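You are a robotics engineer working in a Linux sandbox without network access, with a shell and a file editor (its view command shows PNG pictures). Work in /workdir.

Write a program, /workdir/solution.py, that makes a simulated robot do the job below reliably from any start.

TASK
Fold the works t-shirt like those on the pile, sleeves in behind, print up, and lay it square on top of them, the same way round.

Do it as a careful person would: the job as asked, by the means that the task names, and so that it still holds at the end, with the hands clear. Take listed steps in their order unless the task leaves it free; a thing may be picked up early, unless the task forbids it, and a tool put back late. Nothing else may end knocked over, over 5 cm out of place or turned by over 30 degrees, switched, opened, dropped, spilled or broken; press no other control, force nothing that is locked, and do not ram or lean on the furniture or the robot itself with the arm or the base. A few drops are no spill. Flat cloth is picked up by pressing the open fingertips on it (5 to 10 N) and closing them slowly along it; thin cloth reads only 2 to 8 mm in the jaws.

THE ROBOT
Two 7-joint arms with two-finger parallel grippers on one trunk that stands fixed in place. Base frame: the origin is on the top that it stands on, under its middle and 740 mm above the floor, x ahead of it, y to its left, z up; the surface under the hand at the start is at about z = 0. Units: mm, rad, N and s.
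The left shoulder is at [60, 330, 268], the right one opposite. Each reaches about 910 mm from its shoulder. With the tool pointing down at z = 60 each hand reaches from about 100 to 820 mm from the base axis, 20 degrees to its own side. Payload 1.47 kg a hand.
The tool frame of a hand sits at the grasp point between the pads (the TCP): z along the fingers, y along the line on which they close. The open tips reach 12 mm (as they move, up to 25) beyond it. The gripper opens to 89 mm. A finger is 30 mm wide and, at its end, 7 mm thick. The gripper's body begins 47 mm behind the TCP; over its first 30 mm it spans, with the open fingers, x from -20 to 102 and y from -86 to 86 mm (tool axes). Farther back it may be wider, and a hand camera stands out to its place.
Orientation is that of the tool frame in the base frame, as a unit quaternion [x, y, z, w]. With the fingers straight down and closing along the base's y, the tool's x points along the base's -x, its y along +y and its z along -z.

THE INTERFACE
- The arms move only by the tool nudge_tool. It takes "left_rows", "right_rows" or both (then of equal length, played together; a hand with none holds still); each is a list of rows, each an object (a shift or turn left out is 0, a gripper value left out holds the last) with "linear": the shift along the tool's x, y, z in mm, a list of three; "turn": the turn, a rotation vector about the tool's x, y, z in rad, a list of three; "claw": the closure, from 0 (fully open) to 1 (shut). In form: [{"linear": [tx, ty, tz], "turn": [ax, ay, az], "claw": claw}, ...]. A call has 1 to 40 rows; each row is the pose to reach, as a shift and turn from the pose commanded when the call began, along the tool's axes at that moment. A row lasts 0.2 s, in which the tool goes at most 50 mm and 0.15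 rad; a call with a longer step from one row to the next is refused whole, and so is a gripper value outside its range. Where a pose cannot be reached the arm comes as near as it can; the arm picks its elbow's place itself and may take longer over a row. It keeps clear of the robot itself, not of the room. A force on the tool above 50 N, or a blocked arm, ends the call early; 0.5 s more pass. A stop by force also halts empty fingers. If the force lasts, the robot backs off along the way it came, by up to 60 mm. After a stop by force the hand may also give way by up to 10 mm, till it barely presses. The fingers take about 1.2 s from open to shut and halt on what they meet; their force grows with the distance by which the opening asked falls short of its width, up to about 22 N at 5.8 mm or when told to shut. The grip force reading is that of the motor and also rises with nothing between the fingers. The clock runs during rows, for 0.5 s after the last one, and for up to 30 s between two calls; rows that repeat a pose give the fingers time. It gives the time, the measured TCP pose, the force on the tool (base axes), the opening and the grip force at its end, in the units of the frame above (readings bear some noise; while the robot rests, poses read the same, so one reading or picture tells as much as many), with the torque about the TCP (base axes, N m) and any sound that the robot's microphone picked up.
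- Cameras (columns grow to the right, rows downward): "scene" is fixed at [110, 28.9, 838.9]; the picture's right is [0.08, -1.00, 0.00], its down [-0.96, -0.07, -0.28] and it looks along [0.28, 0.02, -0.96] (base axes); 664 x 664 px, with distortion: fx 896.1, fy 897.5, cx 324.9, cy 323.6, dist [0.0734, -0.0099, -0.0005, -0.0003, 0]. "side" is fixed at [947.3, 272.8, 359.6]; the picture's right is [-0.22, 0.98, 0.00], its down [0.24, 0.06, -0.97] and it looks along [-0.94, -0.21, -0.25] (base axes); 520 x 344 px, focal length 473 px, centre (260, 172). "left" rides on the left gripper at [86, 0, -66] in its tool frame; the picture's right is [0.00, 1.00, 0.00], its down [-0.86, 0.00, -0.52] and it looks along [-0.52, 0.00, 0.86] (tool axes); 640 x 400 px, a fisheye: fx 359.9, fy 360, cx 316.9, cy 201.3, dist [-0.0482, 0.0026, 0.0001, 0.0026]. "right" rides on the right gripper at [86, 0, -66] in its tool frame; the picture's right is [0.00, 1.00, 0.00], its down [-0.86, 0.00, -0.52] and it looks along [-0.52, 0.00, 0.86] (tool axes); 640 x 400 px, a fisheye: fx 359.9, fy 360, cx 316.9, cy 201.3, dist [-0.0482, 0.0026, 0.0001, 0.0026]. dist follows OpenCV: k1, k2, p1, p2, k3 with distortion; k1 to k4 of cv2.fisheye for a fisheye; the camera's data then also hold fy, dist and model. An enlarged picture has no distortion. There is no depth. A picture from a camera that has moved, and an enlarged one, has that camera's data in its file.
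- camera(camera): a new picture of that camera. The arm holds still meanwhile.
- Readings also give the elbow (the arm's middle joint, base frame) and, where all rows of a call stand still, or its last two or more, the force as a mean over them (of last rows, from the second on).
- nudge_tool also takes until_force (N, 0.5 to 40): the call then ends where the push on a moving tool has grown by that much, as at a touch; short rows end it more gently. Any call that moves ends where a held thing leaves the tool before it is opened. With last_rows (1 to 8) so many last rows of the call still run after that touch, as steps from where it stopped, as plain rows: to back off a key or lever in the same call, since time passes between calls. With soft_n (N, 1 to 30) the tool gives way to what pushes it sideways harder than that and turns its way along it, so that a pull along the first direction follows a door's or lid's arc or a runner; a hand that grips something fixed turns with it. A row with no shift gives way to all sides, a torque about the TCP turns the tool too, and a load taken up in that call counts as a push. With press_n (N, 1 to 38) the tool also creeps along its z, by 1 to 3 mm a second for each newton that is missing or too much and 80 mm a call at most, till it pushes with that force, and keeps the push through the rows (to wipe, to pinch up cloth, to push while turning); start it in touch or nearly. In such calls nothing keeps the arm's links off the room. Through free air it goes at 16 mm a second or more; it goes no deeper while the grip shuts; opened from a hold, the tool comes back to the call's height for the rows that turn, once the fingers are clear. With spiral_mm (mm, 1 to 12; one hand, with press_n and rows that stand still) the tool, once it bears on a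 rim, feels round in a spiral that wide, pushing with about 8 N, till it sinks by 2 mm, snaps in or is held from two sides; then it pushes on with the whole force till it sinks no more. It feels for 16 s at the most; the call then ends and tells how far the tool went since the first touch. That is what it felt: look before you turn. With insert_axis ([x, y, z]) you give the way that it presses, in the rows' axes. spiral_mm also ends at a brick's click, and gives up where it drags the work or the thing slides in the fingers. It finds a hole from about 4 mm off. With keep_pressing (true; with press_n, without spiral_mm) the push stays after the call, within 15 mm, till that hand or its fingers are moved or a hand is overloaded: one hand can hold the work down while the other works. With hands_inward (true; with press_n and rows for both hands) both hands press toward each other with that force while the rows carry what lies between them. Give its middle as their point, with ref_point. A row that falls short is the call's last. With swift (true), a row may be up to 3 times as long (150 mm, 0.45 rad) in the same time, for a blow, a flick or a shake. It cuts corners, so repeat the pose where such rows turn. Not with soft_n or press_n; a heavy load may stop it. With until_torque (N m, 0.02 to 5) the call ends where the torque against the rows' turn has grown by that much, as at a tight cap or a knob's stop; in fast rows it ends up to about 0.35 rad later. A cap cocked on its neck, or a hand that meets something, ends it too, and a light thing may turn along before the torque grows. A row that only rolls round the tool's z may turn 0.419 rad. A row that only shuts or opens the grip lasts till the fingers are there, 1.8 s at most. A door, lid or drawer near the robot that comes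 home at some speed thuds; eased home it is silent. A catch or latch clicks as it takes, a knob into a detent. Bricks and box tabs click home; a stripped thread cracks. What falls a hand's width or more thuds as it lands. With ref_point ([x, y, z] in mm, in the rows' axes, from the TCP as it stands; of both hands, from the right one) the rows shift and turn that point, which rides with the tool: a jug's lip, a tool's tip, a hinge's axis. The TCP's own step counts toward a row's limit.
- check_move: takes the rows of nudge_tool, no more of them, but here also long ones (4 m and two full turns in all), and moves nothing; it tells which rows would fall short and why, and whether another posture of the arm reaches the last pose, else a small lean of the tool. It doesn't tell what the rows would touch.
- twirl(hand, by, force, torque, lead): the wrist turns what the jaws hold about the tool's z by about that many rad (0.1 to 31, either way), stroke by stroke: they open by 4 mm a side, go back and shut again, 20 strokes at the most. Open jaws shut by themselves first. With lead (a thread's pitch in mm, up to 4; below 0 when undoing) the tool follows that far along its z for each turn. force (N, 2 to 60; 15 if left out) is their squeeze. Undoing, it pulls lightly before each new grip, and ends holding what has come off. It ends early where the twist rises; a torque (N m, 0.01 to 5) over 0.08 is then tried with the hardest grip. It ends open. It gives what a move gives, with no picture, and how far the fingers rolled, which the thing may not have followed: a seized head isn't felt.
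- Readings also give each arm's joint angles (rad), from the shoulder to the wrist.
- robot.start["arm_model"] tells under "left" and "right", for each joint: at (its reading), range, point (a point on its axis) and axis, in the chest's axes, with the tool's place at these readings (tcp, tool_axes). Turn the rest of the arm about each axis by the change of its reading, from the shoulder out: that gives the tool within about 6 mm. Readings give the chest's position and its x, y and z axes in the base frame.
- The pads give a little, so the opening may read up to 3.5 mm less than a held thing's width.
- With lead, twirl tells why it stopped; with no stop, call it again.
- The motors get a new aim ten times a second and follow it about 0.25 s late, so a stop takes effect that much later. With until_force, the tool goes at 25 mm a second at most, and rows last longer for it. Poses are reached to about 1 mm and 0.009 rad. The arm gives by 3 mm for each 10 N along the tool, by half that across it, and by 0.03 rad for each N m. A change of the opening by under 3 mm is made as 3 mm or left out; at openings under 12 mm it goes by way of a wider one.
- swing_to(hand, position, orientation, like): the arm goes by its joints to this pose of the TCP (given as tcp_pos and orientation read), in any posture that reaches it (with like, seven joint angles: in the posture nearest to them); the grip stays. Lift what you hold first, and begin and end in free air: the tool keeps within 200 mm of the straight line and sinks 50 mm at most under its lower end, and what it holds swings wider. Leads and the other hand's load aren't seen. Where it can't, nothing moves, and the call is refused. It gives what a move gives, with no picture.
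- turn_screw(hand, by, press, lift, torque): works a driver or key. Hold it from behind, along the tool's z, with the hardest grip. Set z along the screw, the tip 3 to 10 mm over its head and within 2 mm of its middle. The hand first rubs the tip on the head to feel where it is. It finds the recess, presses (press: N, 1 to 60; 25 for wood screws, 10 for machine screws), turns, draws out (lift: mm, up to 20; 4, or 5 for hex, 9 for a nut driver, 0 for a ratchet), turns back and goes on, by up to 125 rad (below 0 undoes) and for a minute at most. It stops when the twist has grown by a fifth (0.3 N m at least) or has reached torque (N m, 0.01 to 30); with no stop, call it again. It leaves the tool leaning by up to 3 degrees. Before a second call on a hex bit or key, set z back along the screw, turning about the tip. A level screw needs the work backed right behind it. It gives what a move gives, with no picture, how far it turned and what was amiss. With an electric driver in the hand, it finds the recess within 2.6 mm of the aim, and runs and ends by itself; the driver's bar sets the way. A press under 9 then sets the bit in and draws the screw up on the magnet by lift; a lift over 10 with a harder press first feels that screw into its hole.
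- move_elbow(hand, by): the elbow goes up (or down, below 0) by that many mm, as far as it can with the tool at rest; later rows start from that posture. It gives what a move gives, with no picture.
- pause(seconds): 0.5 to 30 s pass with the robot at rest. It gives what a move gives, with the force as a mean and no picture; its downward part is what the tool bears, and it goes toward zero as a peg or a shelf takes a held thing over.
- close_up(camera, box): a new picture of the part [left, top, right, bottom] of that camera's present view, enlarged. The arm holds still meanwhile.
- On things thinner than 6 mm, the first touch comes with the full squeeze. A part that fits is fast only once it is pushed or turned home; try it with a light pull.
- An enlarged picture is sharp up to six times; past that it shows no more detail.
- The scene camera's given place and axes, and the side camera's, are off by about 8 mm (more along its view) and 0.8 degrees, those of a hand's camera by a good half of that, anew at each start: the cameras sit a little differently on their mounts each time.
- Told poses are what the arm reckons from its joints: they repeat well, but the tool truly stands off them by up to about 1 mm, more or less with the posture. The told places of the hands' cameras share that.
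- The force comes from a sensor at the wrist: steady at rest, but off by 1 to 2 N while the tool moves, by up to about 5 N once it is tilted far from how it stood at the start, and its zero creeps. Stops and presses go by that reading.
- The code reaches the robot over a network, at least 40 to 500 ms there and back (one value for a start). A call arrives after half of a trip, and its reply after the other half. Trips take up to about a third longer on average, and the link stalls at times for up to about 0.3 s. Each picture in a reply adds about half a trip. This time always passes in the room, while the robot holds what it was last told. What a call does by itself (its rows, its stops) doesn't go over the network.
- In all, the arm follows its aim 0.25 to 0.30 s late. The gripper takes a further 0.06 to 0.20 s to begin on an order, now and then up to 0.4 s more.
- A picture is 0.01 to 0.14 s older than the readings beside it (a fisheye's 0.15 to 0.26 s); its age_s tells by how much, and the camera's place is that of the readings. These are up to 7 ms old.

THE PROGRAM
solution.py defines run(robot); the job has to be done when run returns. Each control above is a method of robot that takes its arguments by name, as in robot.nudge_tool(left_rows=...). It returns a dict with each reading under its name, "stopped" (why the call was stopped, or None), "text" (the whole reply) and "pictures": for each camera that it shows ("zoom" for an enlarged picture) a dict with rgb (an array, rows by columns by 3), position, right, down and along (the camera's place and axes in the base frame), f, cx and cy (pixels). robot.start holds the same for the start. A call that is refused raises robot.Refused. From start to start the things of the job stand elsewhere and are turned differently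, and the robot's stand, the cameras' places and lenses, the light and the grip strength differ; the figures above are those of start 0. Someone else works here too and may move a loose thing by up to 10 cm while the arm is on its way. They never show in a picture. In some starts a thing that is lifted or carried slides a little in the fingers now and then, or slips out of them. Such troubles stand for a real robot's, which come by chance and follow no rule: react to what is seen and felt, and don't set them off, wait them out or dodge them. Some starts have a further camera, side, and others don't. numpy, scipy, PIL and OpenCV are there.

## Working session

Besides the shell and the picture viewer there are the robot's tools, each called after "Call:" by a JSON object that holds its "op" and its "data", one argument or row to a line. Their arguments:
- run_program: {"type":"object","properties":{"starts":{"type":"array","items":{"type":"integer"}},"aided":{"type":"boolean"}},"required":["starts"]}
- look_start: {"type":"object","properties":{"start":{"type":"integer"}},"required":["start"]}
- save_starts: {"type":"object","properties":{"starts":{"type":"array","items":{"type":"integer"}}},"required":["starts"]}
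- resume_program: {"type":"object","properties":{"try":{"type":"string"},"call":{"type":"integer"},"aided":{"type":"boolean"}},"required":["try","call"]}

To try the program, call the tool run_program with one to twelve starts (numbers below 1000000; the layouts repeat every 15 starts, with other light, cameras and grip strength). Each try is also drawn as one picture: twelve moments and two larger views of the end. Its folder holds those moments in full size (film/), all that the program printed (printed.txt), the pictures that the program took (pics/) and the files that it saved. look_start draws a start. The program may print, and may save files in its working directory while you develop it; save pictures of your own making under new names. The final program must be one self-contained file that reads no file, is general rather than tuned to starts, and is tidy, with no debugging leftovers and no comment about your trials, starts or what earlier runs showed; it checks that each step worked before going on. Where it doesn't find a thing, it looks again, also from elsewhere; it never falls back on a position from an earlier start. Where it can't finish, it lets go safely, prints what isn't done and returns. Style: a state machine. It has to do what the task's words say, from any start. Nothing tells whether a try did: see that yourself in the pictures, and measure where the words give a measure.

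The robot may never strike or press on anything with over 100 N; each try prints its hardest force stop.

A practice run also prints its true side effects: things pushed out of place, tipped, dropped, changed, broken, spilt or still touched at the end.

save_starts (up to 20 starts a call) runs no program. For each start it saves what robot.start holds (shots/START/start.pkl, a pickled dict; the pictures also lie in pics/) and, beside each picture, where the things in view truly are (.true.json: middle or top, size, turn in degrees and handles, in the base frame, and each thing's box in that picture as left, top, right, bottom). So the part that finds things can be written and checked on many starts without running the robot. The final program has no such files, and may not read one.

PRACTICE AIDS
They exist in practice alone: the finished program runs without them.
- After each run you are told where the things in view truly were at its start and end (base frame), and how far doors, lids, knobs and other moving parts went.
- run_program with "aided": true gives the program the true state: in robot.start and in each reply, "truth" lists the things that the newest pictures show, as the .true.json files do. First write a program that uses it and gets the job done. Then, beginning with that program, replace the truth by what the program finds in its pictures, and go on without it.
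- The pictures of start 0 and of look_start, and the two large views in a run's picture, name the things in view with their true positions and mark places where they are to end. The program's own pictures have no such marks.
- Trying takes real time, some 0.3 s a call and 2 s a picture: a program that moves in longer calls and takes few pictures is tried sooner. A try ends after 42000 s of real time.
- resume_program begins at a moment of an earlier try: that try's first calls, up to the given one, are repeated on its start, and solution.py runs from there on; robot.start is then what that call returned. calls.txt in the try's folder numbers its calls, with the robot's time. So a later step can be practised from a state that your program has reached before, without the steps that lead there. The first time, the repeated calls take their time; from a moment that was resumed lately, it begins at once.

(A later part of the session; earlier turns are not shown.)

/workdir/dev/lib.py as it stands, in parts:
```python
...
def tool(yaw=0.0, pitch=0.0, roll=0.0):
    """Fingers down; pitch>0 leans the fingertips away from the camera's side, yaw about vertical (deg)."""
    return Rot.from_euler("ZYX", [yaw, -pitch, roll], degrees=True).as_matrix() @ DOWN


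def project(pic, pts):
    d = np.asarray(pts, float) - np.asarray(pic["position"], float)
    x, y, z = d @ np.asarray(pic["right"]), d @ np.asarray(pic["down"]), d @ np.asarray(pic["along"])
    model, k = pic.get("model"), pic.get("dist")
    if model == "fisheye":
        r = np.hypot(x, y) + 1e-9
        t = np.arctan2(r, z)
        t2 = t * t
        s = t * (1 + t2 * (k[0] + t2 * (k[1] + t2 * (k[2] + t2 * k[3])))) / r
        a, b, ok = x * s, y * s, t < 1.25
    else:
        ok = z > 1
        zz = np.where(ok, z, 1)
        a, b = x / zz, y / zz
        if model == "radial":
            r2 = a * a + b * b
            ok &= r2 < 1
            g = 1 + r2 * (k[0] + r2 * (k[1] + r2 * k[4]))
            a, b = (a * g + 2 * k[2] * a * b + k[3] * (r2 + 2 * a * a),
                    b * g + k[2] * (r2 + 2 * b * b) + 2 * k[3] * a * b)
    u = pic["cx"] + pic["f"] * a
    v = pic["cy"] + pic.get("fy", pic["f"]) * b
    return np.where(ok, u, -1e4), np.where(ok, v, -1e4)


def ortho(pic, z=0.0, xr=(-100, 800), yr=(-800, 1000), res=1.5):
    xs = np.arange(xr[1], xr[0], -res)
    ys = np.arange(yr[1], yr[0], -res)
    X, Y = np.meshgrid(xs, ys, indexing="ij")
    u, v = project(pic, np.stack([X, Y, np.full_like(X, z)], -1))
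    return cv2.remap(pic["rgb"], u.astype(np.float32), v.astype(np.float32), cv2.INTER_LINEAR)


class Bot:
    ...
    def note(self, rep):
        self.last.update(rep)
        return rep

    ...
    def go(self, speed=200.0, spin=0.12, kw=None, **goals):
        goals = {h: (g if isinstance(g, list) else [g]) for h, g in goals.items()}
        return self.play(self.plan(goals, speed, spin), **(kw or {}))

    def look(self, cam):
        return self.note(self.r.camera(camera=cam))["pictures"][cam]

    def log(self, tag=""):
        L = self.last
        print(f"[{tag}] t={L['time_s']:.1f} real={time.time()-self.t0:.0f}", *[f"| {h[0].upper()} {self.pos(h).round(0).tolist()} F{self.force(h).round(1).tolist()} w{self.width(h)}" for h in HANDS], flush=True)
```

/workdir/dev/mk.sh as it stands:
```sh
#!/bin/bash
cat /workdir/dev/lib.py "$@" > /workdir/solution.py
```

View /workdir/runs/003_start0/film.png

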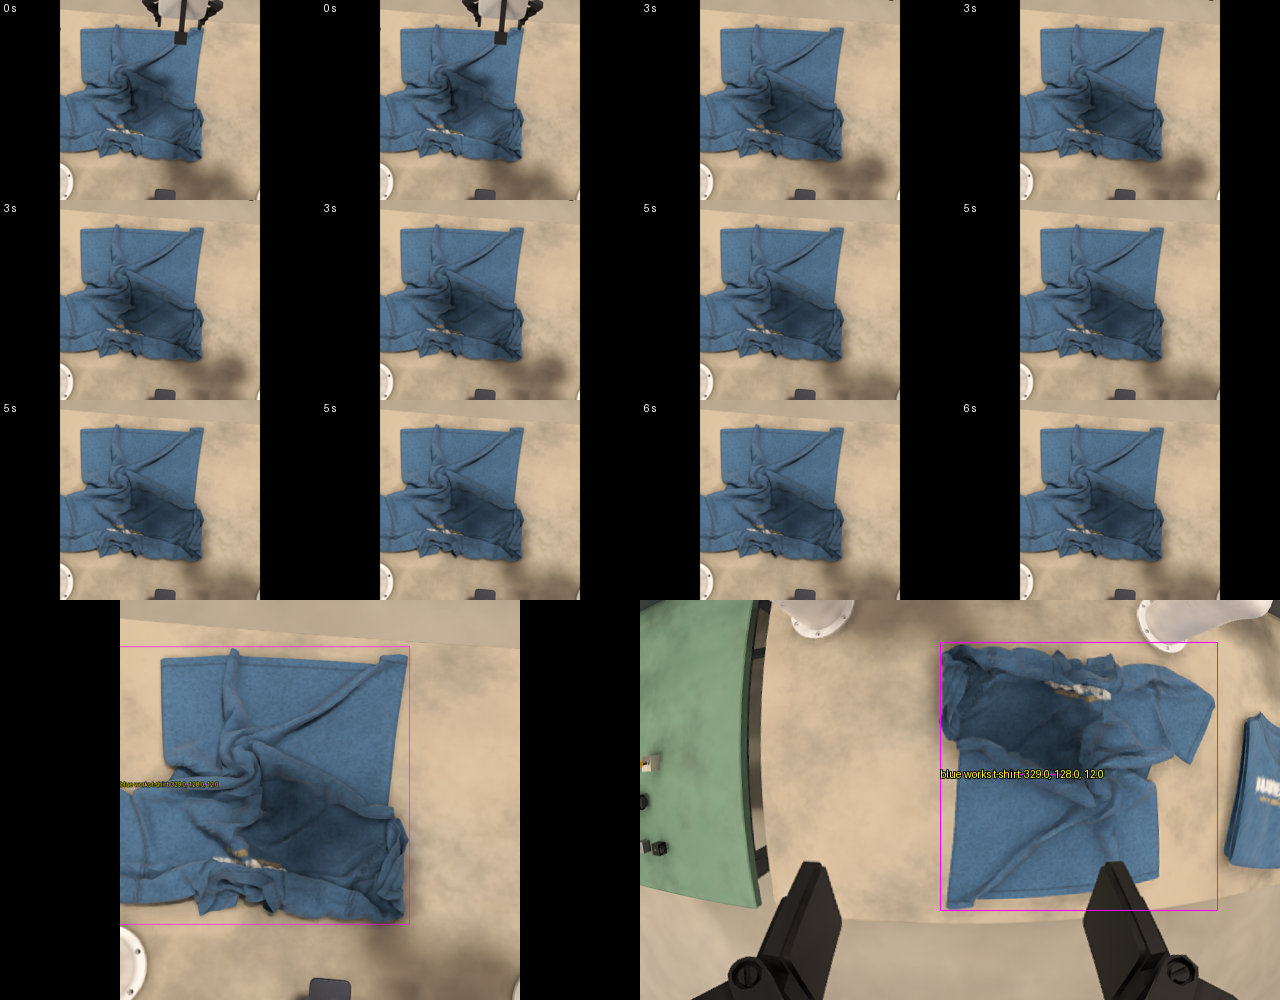

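```bash
cd /workdir/dev; cat > vw.py <<'EOF'
import sys, json, glob, os
from lib import *
from PIL import Image
def load(path):
    p=json.load(open(path[:-4]+'.json'))
    for k in ('position','right','down','along'): p[k]=np.array(p[k],float)
    p['rgb']=np.array(Image.open(path).convert('RGB'))
    return p
def grid(im,xr,yr,res,step=100):
    im=im.copy()
    for x in range(int(np.ceil(xr[0]/step))*step,int(xr[1])+1,step):
        r=int((xr[1]-x)/res); 
        cv2.putText(im,str(x),(2,r+4),0,0.4,(255,0,0),1)
        for y in range(int(np.ceil(yr[0]/step))*step,int(yr[1])+1,step):
            c=int((yr[1]-y)/res); cv2.drawMarker(im,(c,r),(255,0,0),cv2.MARKER_CROSS,5,1)
    for y in range(int(np.ceil(yr[0]/step))*step,int(yr[1])+1,step):
        c=int((yr[1]-y)/res); cv2.putText(im,str(y),(c-14,12),0,0.4,(255,0,0),1)
    return im
def omap(path,z=3,xr=(-50,750),yr=(-700,950),res=1.5):
    return grid(ortho(load(path),z,xr,yr,res),xr,yr,res)
def save(im,name='/workdir/pics/v.png'): Image.fromarray(im).save(name)
def tile(ims,cols):
    h=max(i.shape[0] for i in ims); w=max(i.shape[1] for i in ims)
    rows=(len(ims)+cols-1)//cols
    M=np.zeros((h*rows,w*cols,3),np.uint8)
    for k,i in enumerate(ims): M[(k//cols)*h:(k//cols)*h+i.shape[0],(k%cols)*w:(k%cols)*w+i.shape[1]]=i
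    return M
EOF
python3 -c "
from vw import *
d='/workdir/runs/003_start0/pics/'
save(tile([omap(d+'008_right.png',yr=(-700,1100)),omap(d+'007_left.png',z=39,yr=(-700,1100))],1))
"
```

```text
(no output)
```

View /workdir/pics/v.png

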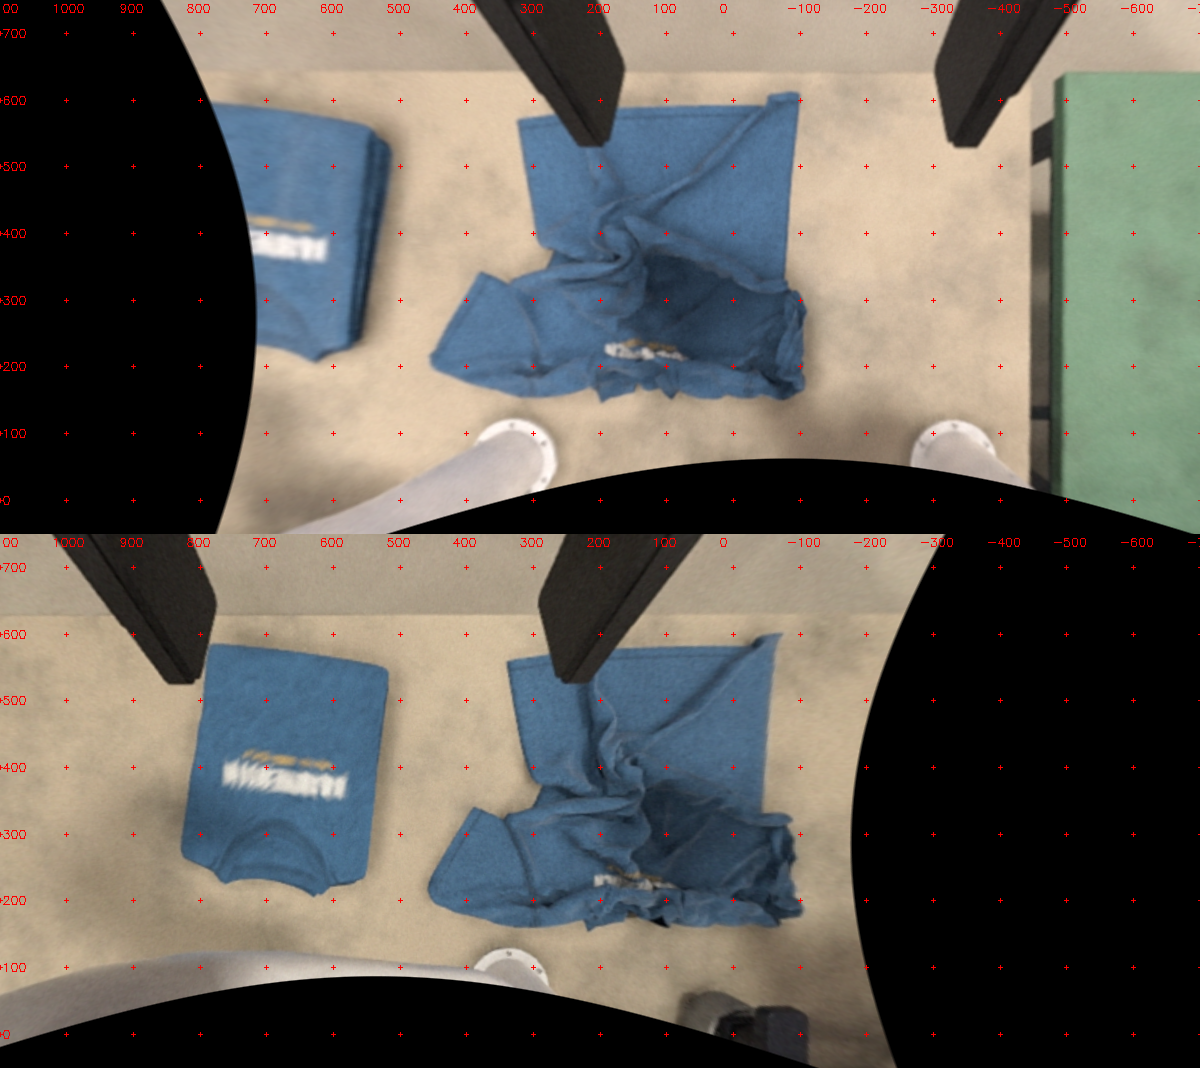

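View /workdir/runs/003_start0/pics/010_zoom.png

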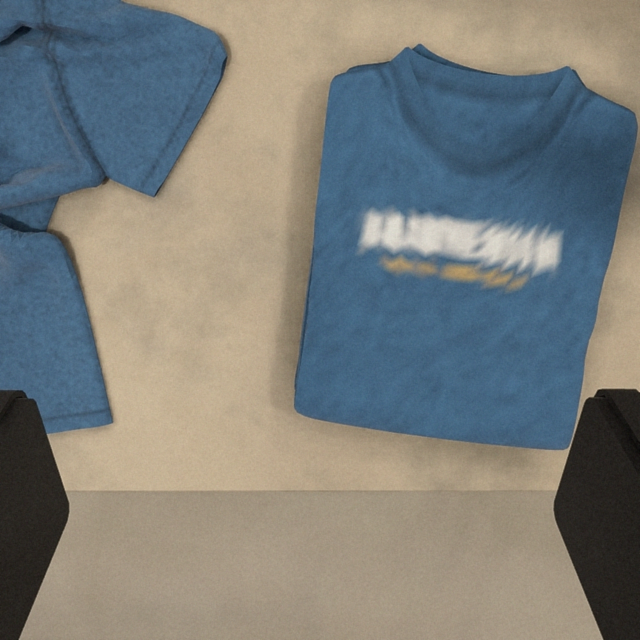

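```bash
cd /workdir/dev && cat > e2.py <<'EOF'

def truth(b):
    for t in b.last.get("truth", []):
        if "own_corners" in t:
            print("   truth", {k: t[k] for k in ("centre", "own_corners", "neck", "top_z", "lies_open")})

def pinch(b, goals, opening=45, press=7, n=8):
    c = 1 - opening / 89
    b.go(**{h: [([p[0], p[1], 90], R, c), ([p[0], p[1], 32], R, c)] for h, (p, R) in goals.items()})
    b.log("above")
    rows = [{"claw": c}] * 6
    rep = b.note(b.r.nudge_tool(**{h + "_rows": rows for h in goals}, press_n=press))
    b.log("pressed")
    rows = [{"claw": c + (1 - c) * min(1, (i + 1) / n)} for i in range(n + 2)]
    rep = b.note(b.r.nudge_tool(**{h + "_rows": rows for h in goals}, press_n=press))
    b.log("shut")
    print(rep["text"])

def run(robot):
    b = Bot(robot)
    b.go(left=([550, 305, 150], tool(90)), right=([580, -75, 150], tool(-90)))
    pinch(b, {"left": ([548, 305], tool(90)), "right": ([583, -76], tool(-90))})
    b.look("left"); b.look("right")
    b.go(left=([548, 305, 100],), right=([583, -76, 100],), speed=100); b.log("lift")
    b.look("side"); b.look("left"); b.look("right"); truth(b)
    b.go(left=([480, 315, 400],), right=([480, -85, 400],), speed=150); b.log("lift")
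    b.look("side"); b.look("scene"); truth(b)
EOF
./mk.sh e2.py
```

```text
(no output)
```

Call:
{"op": "run_program", "data": {
  "starts": [0],
  "aided": true
}}

```text
start 0: the program ran to its end; ended at 21 s after 13 calls; force stops 0; side effects: wt shirt is still touched; picture: runs/004_start0/film.png
truly, at the start (base frame, mm): blue works t-shirt middle [329.0, 128.0, 12.0], its own corners (two of the hem, then the upper outer ends) [[611.0, -99.0, 10.0], [572.0, 330.0, 2.0], [193.0, 444.0, 7.0], [191.0, -84.0, 40.0]], the middle of its top edge [181.0, 147.0, 2.0], 56% lying open
truly, at the end (base frame, mm): blue works t-shirt middle [353.0, 119.0, 106.0], its own corners (two of the hem, then the upper outer ends) [[485.0, -105.0, 362.0], [487.0, 336.0, 361.0], [217.0, 448.0, 7.0], [212.0, -184.0, 8.0]], the middle of its top edge [163.0, 121.0, 2.0], 52% lying open
[above] t=5.0 real=24 | L [548.0, 306.0, 32.0] F[0.1, -0.2, 0.2] w45.2 | R [584.0, -76.0, 32.0] F[0.0, 0.2, 0.2] w45.2
[pressed] t=6.9 real=78 | L [550.0, 305.0, 26.0] F[-1.5, 0.1, 7.7] w45.6 | R [585.0, -76.0, 26.0] F[-1.1, -0.9, 7.3] w46.0
[shut] t=15.5 real=339 | L [550.0, 305.0, 28.0] F[-0.4, -0.2, 7.1] w4.7 | R [586.0, -75.0, 27.0] F[-0.3, 0.6, 6.8] w5.9
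time_s: 15.5
left_tcp_pos: [549.5, 305.2, 27.6]
left_orientation: [0.707, -0.707, 0.005, -0.003]
left_wrist_force: [-0.4, -0.2, 7.1]
left_mean force: [-0.33, -0.19, 7.12]
left_torque: [0.04, -0.06, 0.02]
left_grip_width: 4.7
left_grip_force: 21.9
left_joint angles: [0.702, 0.494, -0.651, 2.152, 0.51, 0.637, -1.88]
left_elbow: [215.1, 240.8, 505.9]
right_tcp_pos: [585.9, -75.3, 27.3]
right_orientation: [0.706, 0.708, 0.003, 0.001]
right_wrist_force: [-0.3, 0.6, 6.8]
right_mean force: [-0.15, 0.51, 6.88]
right_torque: [-0.07, -0.06, 0.0]
right_grip_width: 5.9
right_grip_force: 6.5
right_joint angles: [0.469, 0.639, -0.021, 1.754, 0.017, 0.744, -1.131]
right_elbow: [253.9, -233.0, 472.0]
left joints allow a turn about the tool's z of: [2.269, -5.236]
right joints allow a turn about the tool's z of: [4.712, -2.443]
chest position: [-0.0, 0.0, 268.0]
chest axes: [[1.0, 0.0, 0.0003], [0.0, 1.0, 0.0001], [-0.0003, -0.0001, 1.0]]
[lift] t=17.4 real=397 | L [547.0, 305.0, 97.0] F[-0.4, -0.2, -0.4] w4.7 | R [580.0, -77.0, 95.0] F[-0.1, 0.2, -0.1] w4.7
   truth {'centre': [336.0, 126.0, 16.0], 'own_corners': [[587.0, -96.0, 58.0], [552.0, 327.0, 57.0], [193.0, 444.0, 7.0], [193.0, -86.0, 42.0]], 'neck': [181.0, 147.0, 2.0], 'top_z': 92.0, 'lies_open': 0.58}
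[lift] t=20.8 real=555 | L [481.0, 314.0, 400.0] F[0.1, -0.5, -1.0] w4.7 | R [479.0, -85.0, 399.0] F[-0.3, 0.2, -0.9] w4.7
   truth {'centre': [354.0, 119.0, 106.0], 'own_corners': [[485.0, -105.0, 362.0], [487.0, 336.0, 361.0], [217.0, 448.0, 7.0], [212.0, -184.0, 8.0]], 'neck': [163.0, 121.0, 2.0], 'top_z': 396.0, 'lies_open': 0.52}
```

View /workdir/runs/004_start0/film.png

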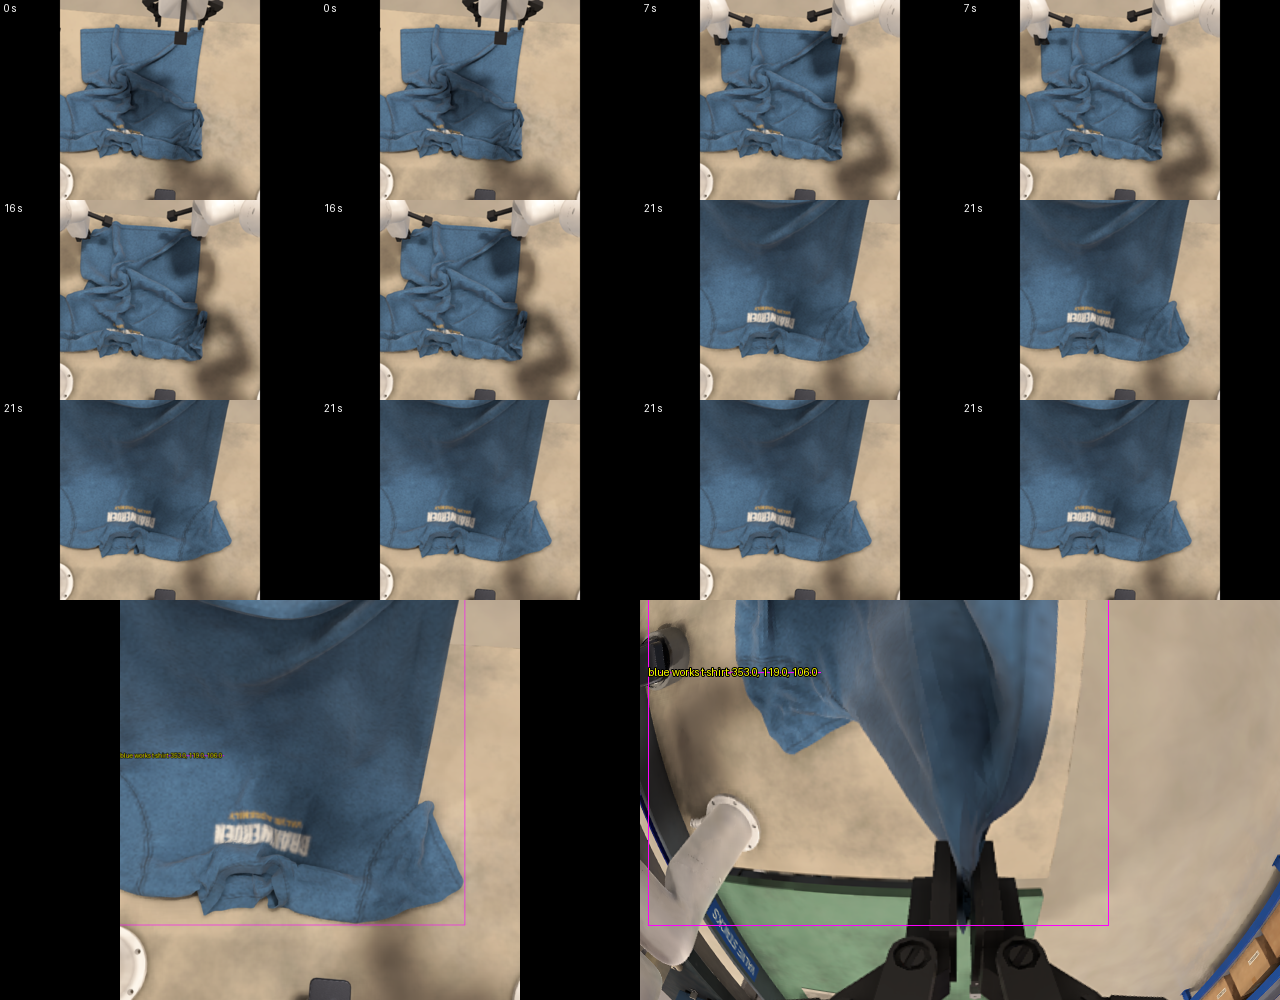

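```bash
cd /workdir/dev; which gcc g++ cc clang tcc rustc go as ld; python3 --version; pip list 2>/dev/null | head -60; lscpu | egrep "Model name|Flags" | cut -c1-600; ls ../runs/004_start0/pics; python3 -c "
from vw import *
d='/workdir/runs/004_start0/pics/'
fs=[f for f in sorted(glob.glob(d+'*.png')) if '000_' not in f and 'scene' not in f]
save(tile([load(f)['rgb'] for f in fs],2))
"
```

```text
Python 3.13.15
000_left.json
000_left.png
000_right.json
000_right.png
000_scene.json
000_scene.png
000_side.json
000_side.png
007_left.json
007_left.png
008_right.json
008_right.png
010_side.json
010_side.png
011_left.json
011_left.png
012_right.json
012_right.png
015_side.json
015_side.png
016_scene.json
016_scene.pngwhich: no gcc in (/usr/local/sbin:/usr/local/bin:/usr/sbin:/usr/bin:/sbin:/bin)
which: no g++ in (/usr/local/sbin:/usr/local/bin:/usr/sbin:/usr/bin:/sbin:/bin)
which: no cc in (/usr/local/sbin:/usr/local/bin:/usr/sbin:/usr/bin:/sbin:/bin)
which: no clang in (/usr/local/sbin:/usr/local/bin:/usr/sbin:/usr/bin:/sbin:/bin)
which: no tcc in (/usr/local/sbin:/usr/local/bin:/usr/sbin:/usr/bin:/sbin:/bin)
which: no rustc in (/usr/local/sbin:/usr/local/bin:/usr/sbin:/usr/bin:/sbin:/bin)
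which: no go in (/usr/local/sbin:/usr/local/bin:/usr/sbin:/usr/bin:/sbin:/bin)
which: no as in (/usr/local/sbin:/usr/local/bin:/usr/sbin:/usr/bin:/sbin:/bin)
which: no ld in (/usr/local/sbin:/usr/local/bin:/usr/sbin:/usr/bin:/sbin:/bin)
bash: lscpu: command not found
```

View /workdir/pics/v.png

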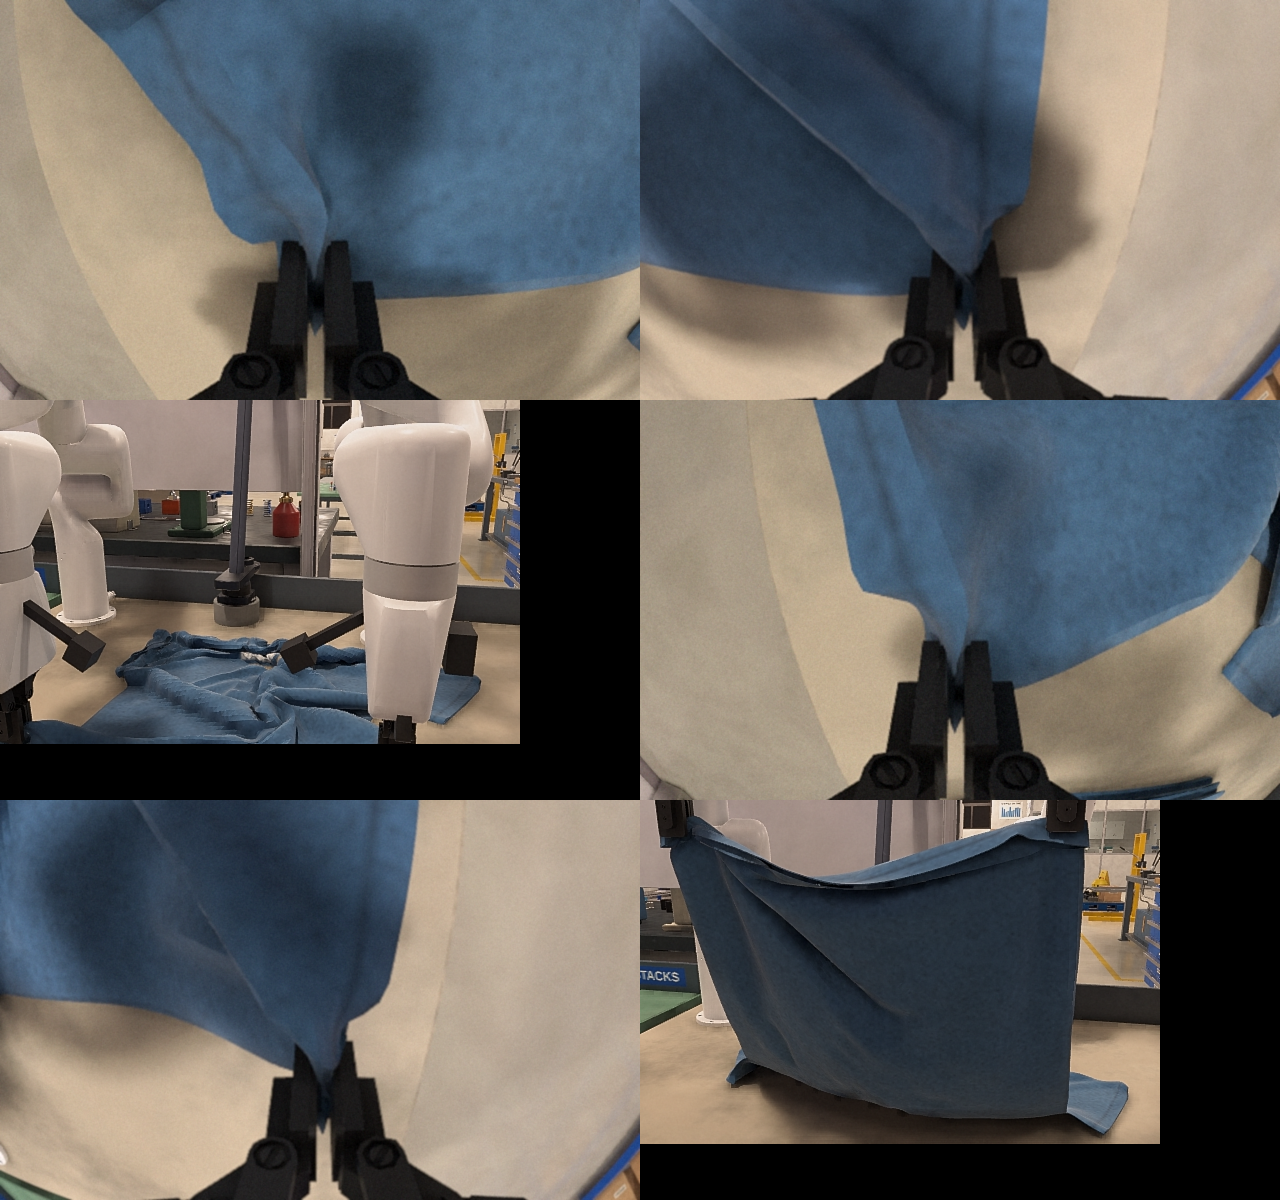

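```bash
cd /workdir/dev
python3 -c "
from vw import *
ims=[]
for s,xr,yr in [(4,(80,680),(-200,480)),(9,(80,680),(-380,300))]:
    ims.append(grid(ortho(load(f'/workdir/shots/{s}/pics/000_scene.png'),8,xr,yr,0.7),xr,yr,0.7,50))
save(tile(ims,2))
"
```

```text
(no output)
```

View /workdir/pics/v.png

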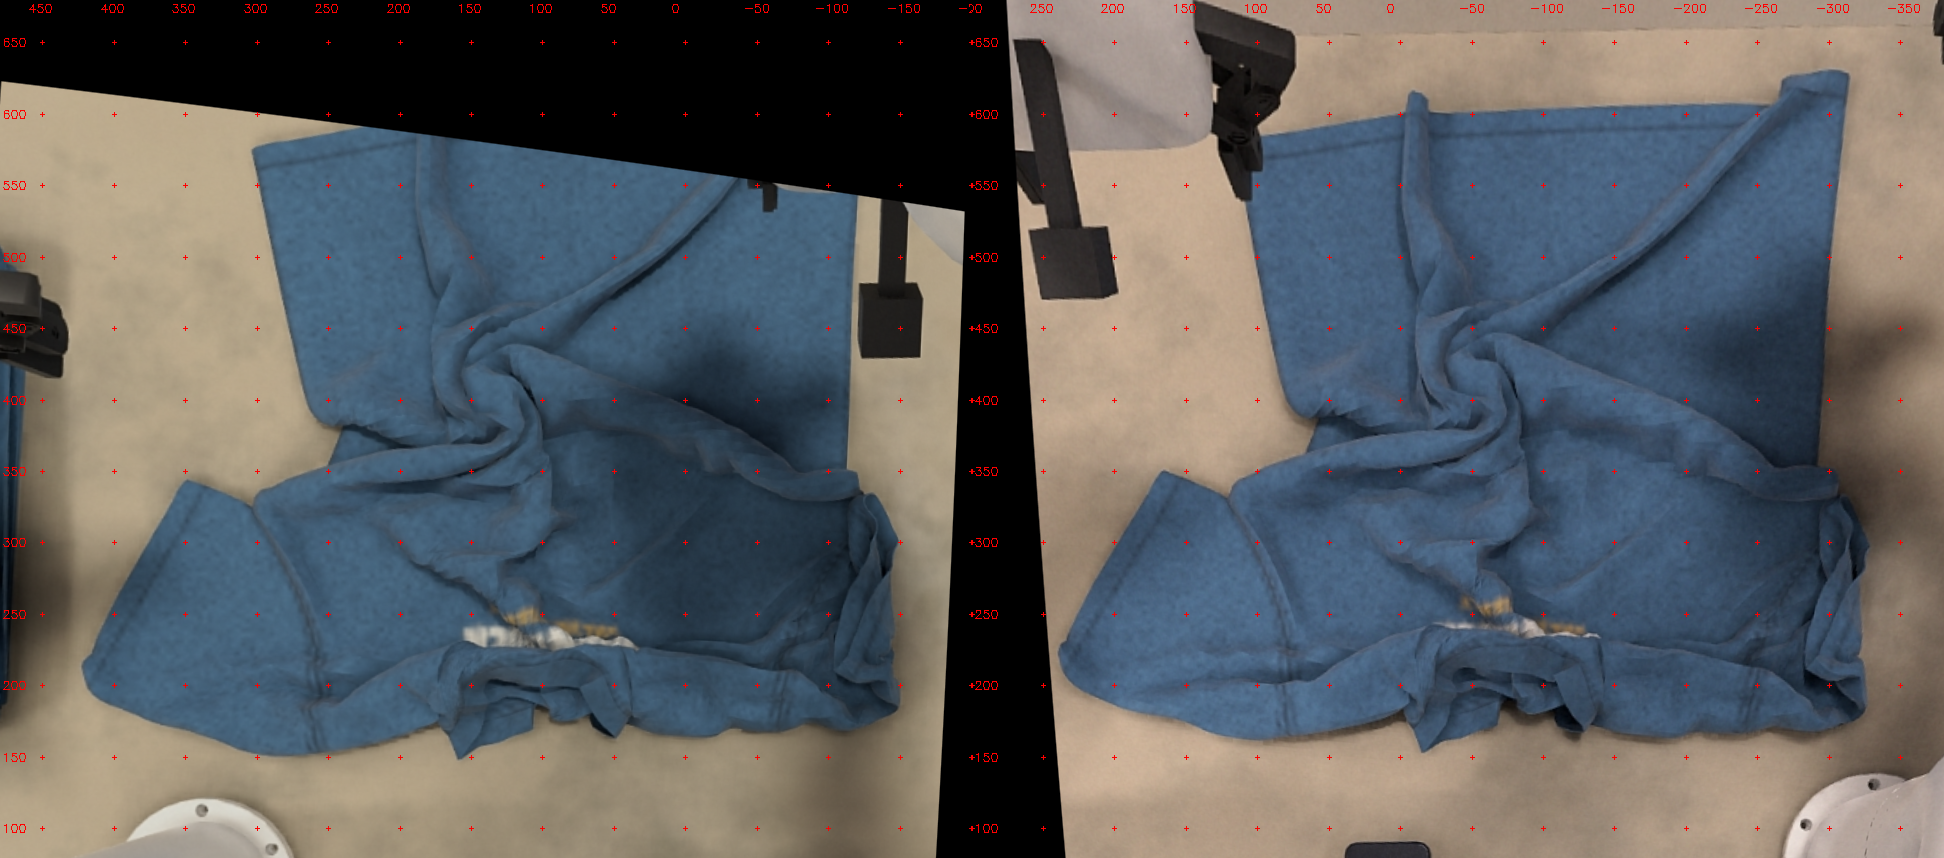

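```bash
cd /workdir/dev && cat > e3.py <<'EOF'

def run(robot):
    print("wall", time.time() % 10000)
    b = Bot(robot)
    piles = [t for t in robot.start["truth"] if "size" in t]
    top = max(piles, key=lambda t: t["centre"][2])
    c = np.array(top["centre"])
    def chk(h, p, R):
        rep = robot.check_move(**{h + "_rows": b.rows(h, [(p, R, None)])})
        return rep["text"][:170]
    if abs(c[1] - 607) < 1:
        b.go(left=([350, 300, 150], tool(90)), right=([400, -300, 250], tool(-90)))
        for p in ([260, 330, 28], [230, 330, 28], [200, 330, 28], [215, 250, 28], [180, 200, 28], [150, 100, 28], [220, 500, 70]):
            print(p, chk("left", p, tool(90)))
        for p in ([200, 330, 28], [170, 330, 28]):
            print(p, "lean back", chk("left", p, Rot.from_euler("y", 25, degrees=True).as_matrix() @ tool(90)))
    elif abs(c[1] - 627) < 1:
        Ry = lambda a: Rot.from_euler("y", -a, degrees=True).as_matrix()
        b.go(left=[([450, 400, 350], tool(90)), ([450, 400, 350], tool(180)), ([650, 400, 400], Ry(80) @ tool(180))], right=([400, -400, 250], tool(-90)))
        b.log("a")
        b.go(left=([700, 400, 400], Rot.from_euler("x", 60, degrees=True).as_matrix() @ Ry(100) @ tool(180)))
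        b.log("a"); b.look("left")
        b.go(left=([600, 150, 450], Rot.from_euler("z", -90, degrees=True).as_matrix() @ Ry(110) @ tool(180)))
        b.log("a"); b.look("left")
        b.go(right=([450, -400, 400], Rot.from_euler("z", 90, degrees=True).as_matrix() @ Ry(110) @ tool(0)))
        b.log("a"); b.look("right")
    else:
        b.go(left=[([c[0], c[1], 250], tool(0), 1.0), ([c[0], c[1], 85], None, 1.0)])
        b.go(left=([c[0], c[1], 45],), speed=25, kw=dict(until_force=3)); b.log("touch")
        for f in (3, 8, 15):
            b.note(robot.nudge_tool(left_rows=[{}] * 4, press_n=f)); b.log("press")
        b.go(left=([c[0], c[1], 120],)); b.look("left")
        print(b.last["truth"])
    print("wall", time.time() % 10000)
EOF
./mk.sh e3.py
```

```text
(no output)
```

Call:
{"op": "run_program", "data": {
  "starts": [1,5,13],
  "aided": true
}}

```text
start 1: the program ran to its end; ended at 5 s after 10 calls; force stops 0; side effects: none; picture: runs/005_start1/film.png
truly, at the start (base frame, mm): blue works t-shirt middle [327.0, 36.0, 12.0], its own corners (two of the hem, then the upper outer ends) [[621.0, -176.0, 10.0], [561.0, 250.0, 2.0], [176.0, 345.0, 7.0], [201.0, -183.0, 40.0]], the middle of its top edge [179.0, 47.0, 2.0], 56% lying open; folded works t-shirt middle [350.0, 607.0, 29.0], turned 75.0 degrees; folded works t-shirt middle [338.0, 612.0, 9.0], turned 72.0 degrees
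truly, at the end (base frame, mm): blue works t-shirt middle [327.0, 36.0, 12.0], its own corners (two of the hem, then the upper outer ends) [[621.0, -176.0, 10.0], [561.0, 250.0, 2.0], [176.0, 345.0, 7.0], [201.0, -183.0, 40.0]], the middle of its top edge [179.0, 47.0, 2.0], 56% lying open; folded works t-shirt middle [350.0, 607.0, 29.0], turned 75.0 degrees; folded works t-shirt middle [338.0, 612.0, 9.0], turned 72.0 degrees
wall 6931.174377918243
[260, 330, 28] every row is in reach
[230, 330, 28] left hand would fall short: row 1 (row 1: joint 4 at its end (1 is at the shoulder); short by 11.0 mm and 0.0 rad; another posture of the arm reaches the last pose)
[200, 330, 28] left hand would fall short: row 1 (row 1: joint 4 at its end (1 is at the shoulder); short by 43.0 mm and 0.0 rad; no clear posture reaches the last pose from here; it do
[215, 250, 28] left hand would fall short: row 1 (row 1: the arm would meet the robot's body; short by 10.0 mm and 0.0 rad; another posture of the arm reaches the last pose)
[180, 200, 28] left hand would fall short: row 1 (row 1: the arm would meet the robot's body; short by 6.0 mm and 0.0 rad; another posture of the arm reaches the last pose)
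[150, 100, 28] every row is in reach
[220, 500, 70] every row is in reach
[200, 330, 28] lean back every row is in reach
[170, 330, 28] lean back left hand would fall short: row 1 (row 1: the arm would meet the robot's body; short by 37.0 mm and 0.07 rad; no clear posture reaches the last pose from here)
wall 6951.589657783508

start 5: the program crashed; ended at 0 s after 0 calls; force stops 0; side effects: none; picture: runs/005_start5/film.png
truly, at the start (base frame, mm): blue works t-shirt middle [345.0, 77.0, 12.0], its own corners (two of the hem, then the upper outer ends) [[637.0, -137.0, 10.0], [580.0, 289.0, 2.0], [197.0, 388.0, 7.0], [216.0, -137.0, 40.0]], the middle of its top edge [197.0, 90.0, 2.0], 57% lying open; folded works t-shirt middle [360.0, 627.0, 29.0], turned 88.0 degrees; folded works t-shirt middle [343.0, 638.0, 9.0], turned 85.0 degrees
truly, at the end (base frame, mm): blue works t-shirt middle [345.0, 77.0, 12.0], its own corners (two of the hem, then the upper outer ends) [[637.0, -137.0, 10.0], [580.0, 289.0, 2.0], [197.0, 388.0, 7.0], [216.0, -137.0, 40.0]], the middle of its top edge [197.0, 90.0, 2.0], 57% lying open; folded works t-shirt middle [360.0, 627.0, 29.0], turned 88.0 degrees; folded works t-shirt middle [343.0, 638.0, 9.0], turned 85.0 degrees
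wall 6926.814615726471
Traceback (most recent call last):
  File "solution.py", line 139, in run
    b.go(left=[([450, 400, 350], tool(90)), ([450, 400, 350], tool(180)), ([650, 400, 400], Ry(80) @ tool(180))], right=([400, -400, 250], tool(-90)))
    ~~~~^^^^^^^^^^^^^^^^^^^^^^^^^^^^^^^^^^^^^^^^^^^^^^^^^^^^^^^^^^^^^^^^^^^^^^^^^^^^^^^^^^^^^^^^^^^^^^^^^^^^^^^^^^^^^^^^^^^^^^^^^^^^^^^^^^^^^^^^^^^^^^
  File "solution.py", line 113, in go
    return self.play(self.plan(goals, speed, spin), **(kw or {}))
                     ~~~~~~~~~^^^^^^^^^^^^^^^^^^^^
  File "solution.py", line 99, in plan
    p = cur[h][0] if g[k][0] is None else np.asarray(g[k][0], float)
                     ~^^^
IndexError: list index out of range

start 13: the program ran to its end; ended at 12 s after 7 calls; force stops 0; side effects: none; picture: runs/005_start13/film.png
truly, at the start (base frame, mm): blue works t-shirt middle [317.0, 69.0, 12.0], its own corners (two of the hem, then the upper outer ends) [[583.0, -177.0, 10.0], [574.0, 253.0, 2.0], [204.0, 394.0, 7.0], [165.0, -133.0, 40.0]], the middle of its top edge [171.0, 98.0, 2.0], 57% lying open; folded works t-shirt middle [328.0, 576.0, 29.0], turned 85.0 degrees; folded works t-shirt middle [312.0, 591.0, 9.0], turned 82.0 degrees
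truly, at the end (base frame, mm): blue works t-shirt middle [317.0, 69.0, 12.0], its own corners (two of the hem, then the upper outer ends) [[583.0, -177.0, 10.0], [574.0, 253.0, 2.0], [204.0, 394.0, 7.0], [165.0, -133.0, 40.0]], the middle of its top edge [171.0, 98.0, 2.0], 57% lying open; folded works t-shirt middle [328.0, 576.0, 29.0], turned 85.0 degrees; folded works t-shirt middle [312.0, 591.0, 9.0], turned 82.0 degrees
wall 6926.838974475861
   stopped: stopped in row 6 (left hand): the force on the tool changed by as much as was asked; the commanded pose now lies on the row's line, as far along as the tool got
[touch] t=5.2 real=22 | L [328.0, 576.0, 63.0] F[-0.3, 0.0, 0.1] w0.0 | R [387.0, -57.0, 287.0] F[-0.2, -0.1, 0.1] w88.8
[press] t=6.8 real=37 | L [328.0, 576.0, 62.0] F[-0.3, -0.4, 1.8] w0.0 | R [387.0, -57.0, 287.0] F[0.0, 0.0, 0.0] w88.8
[press] t=8.4 real=50 | L [328.0, 577.0, 60.0] F[-1.4, -2.0, 7.0] w0.0 | R [387.0, -57.0, 287.0] F[0.2, 0.0, -0.1] w88.8
[press] t=10.0 real=63 | L [328.0, 577.0, 59.0] F[-3.1, -2.7, 15.0] w0.0 | R [387.0, -57.0, 287.0] F[0.1, -0.1, -0.1] w88.8
[{'name': 'blue works t-shirt', 'centre': [317.0, 69.0, 12.0], 'corners': [[583.0, -177.0, 10.0], [574.0, 253.0, 2.0], [204.0, 394.0, 7.0], [141.0, -153.0, 15.0]], 'top_z': 56.0, 'own_corners': [[583.0, -177.0, 10.0], [574.0, 253.0, 2.0], [204.0, 394.0, 7.0], [165.0, -133.0, 40.0]], 'lies_open': 0.57, 'neck': [171.0, 98.0, 2.0]}, {'name': 'folded works t-shirt', 'centre': [328.0, 576.0, 29.0], 'size': [286.0, 372.0, 20.0], 'yaw': 85.0, 'tilt': 0, 'foot_top_z': [20.0, 39.0]}, {'name': 'folded works t-shirt', 'centre': [312.0, 591.0, 9.0], 'size': [286.0, 372.0, 20.0], 'yaw': 82.0, 'tilt': 0, 'foot_top_z': [-4.0, 22.0]}]
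wall 7002.457405090332
```

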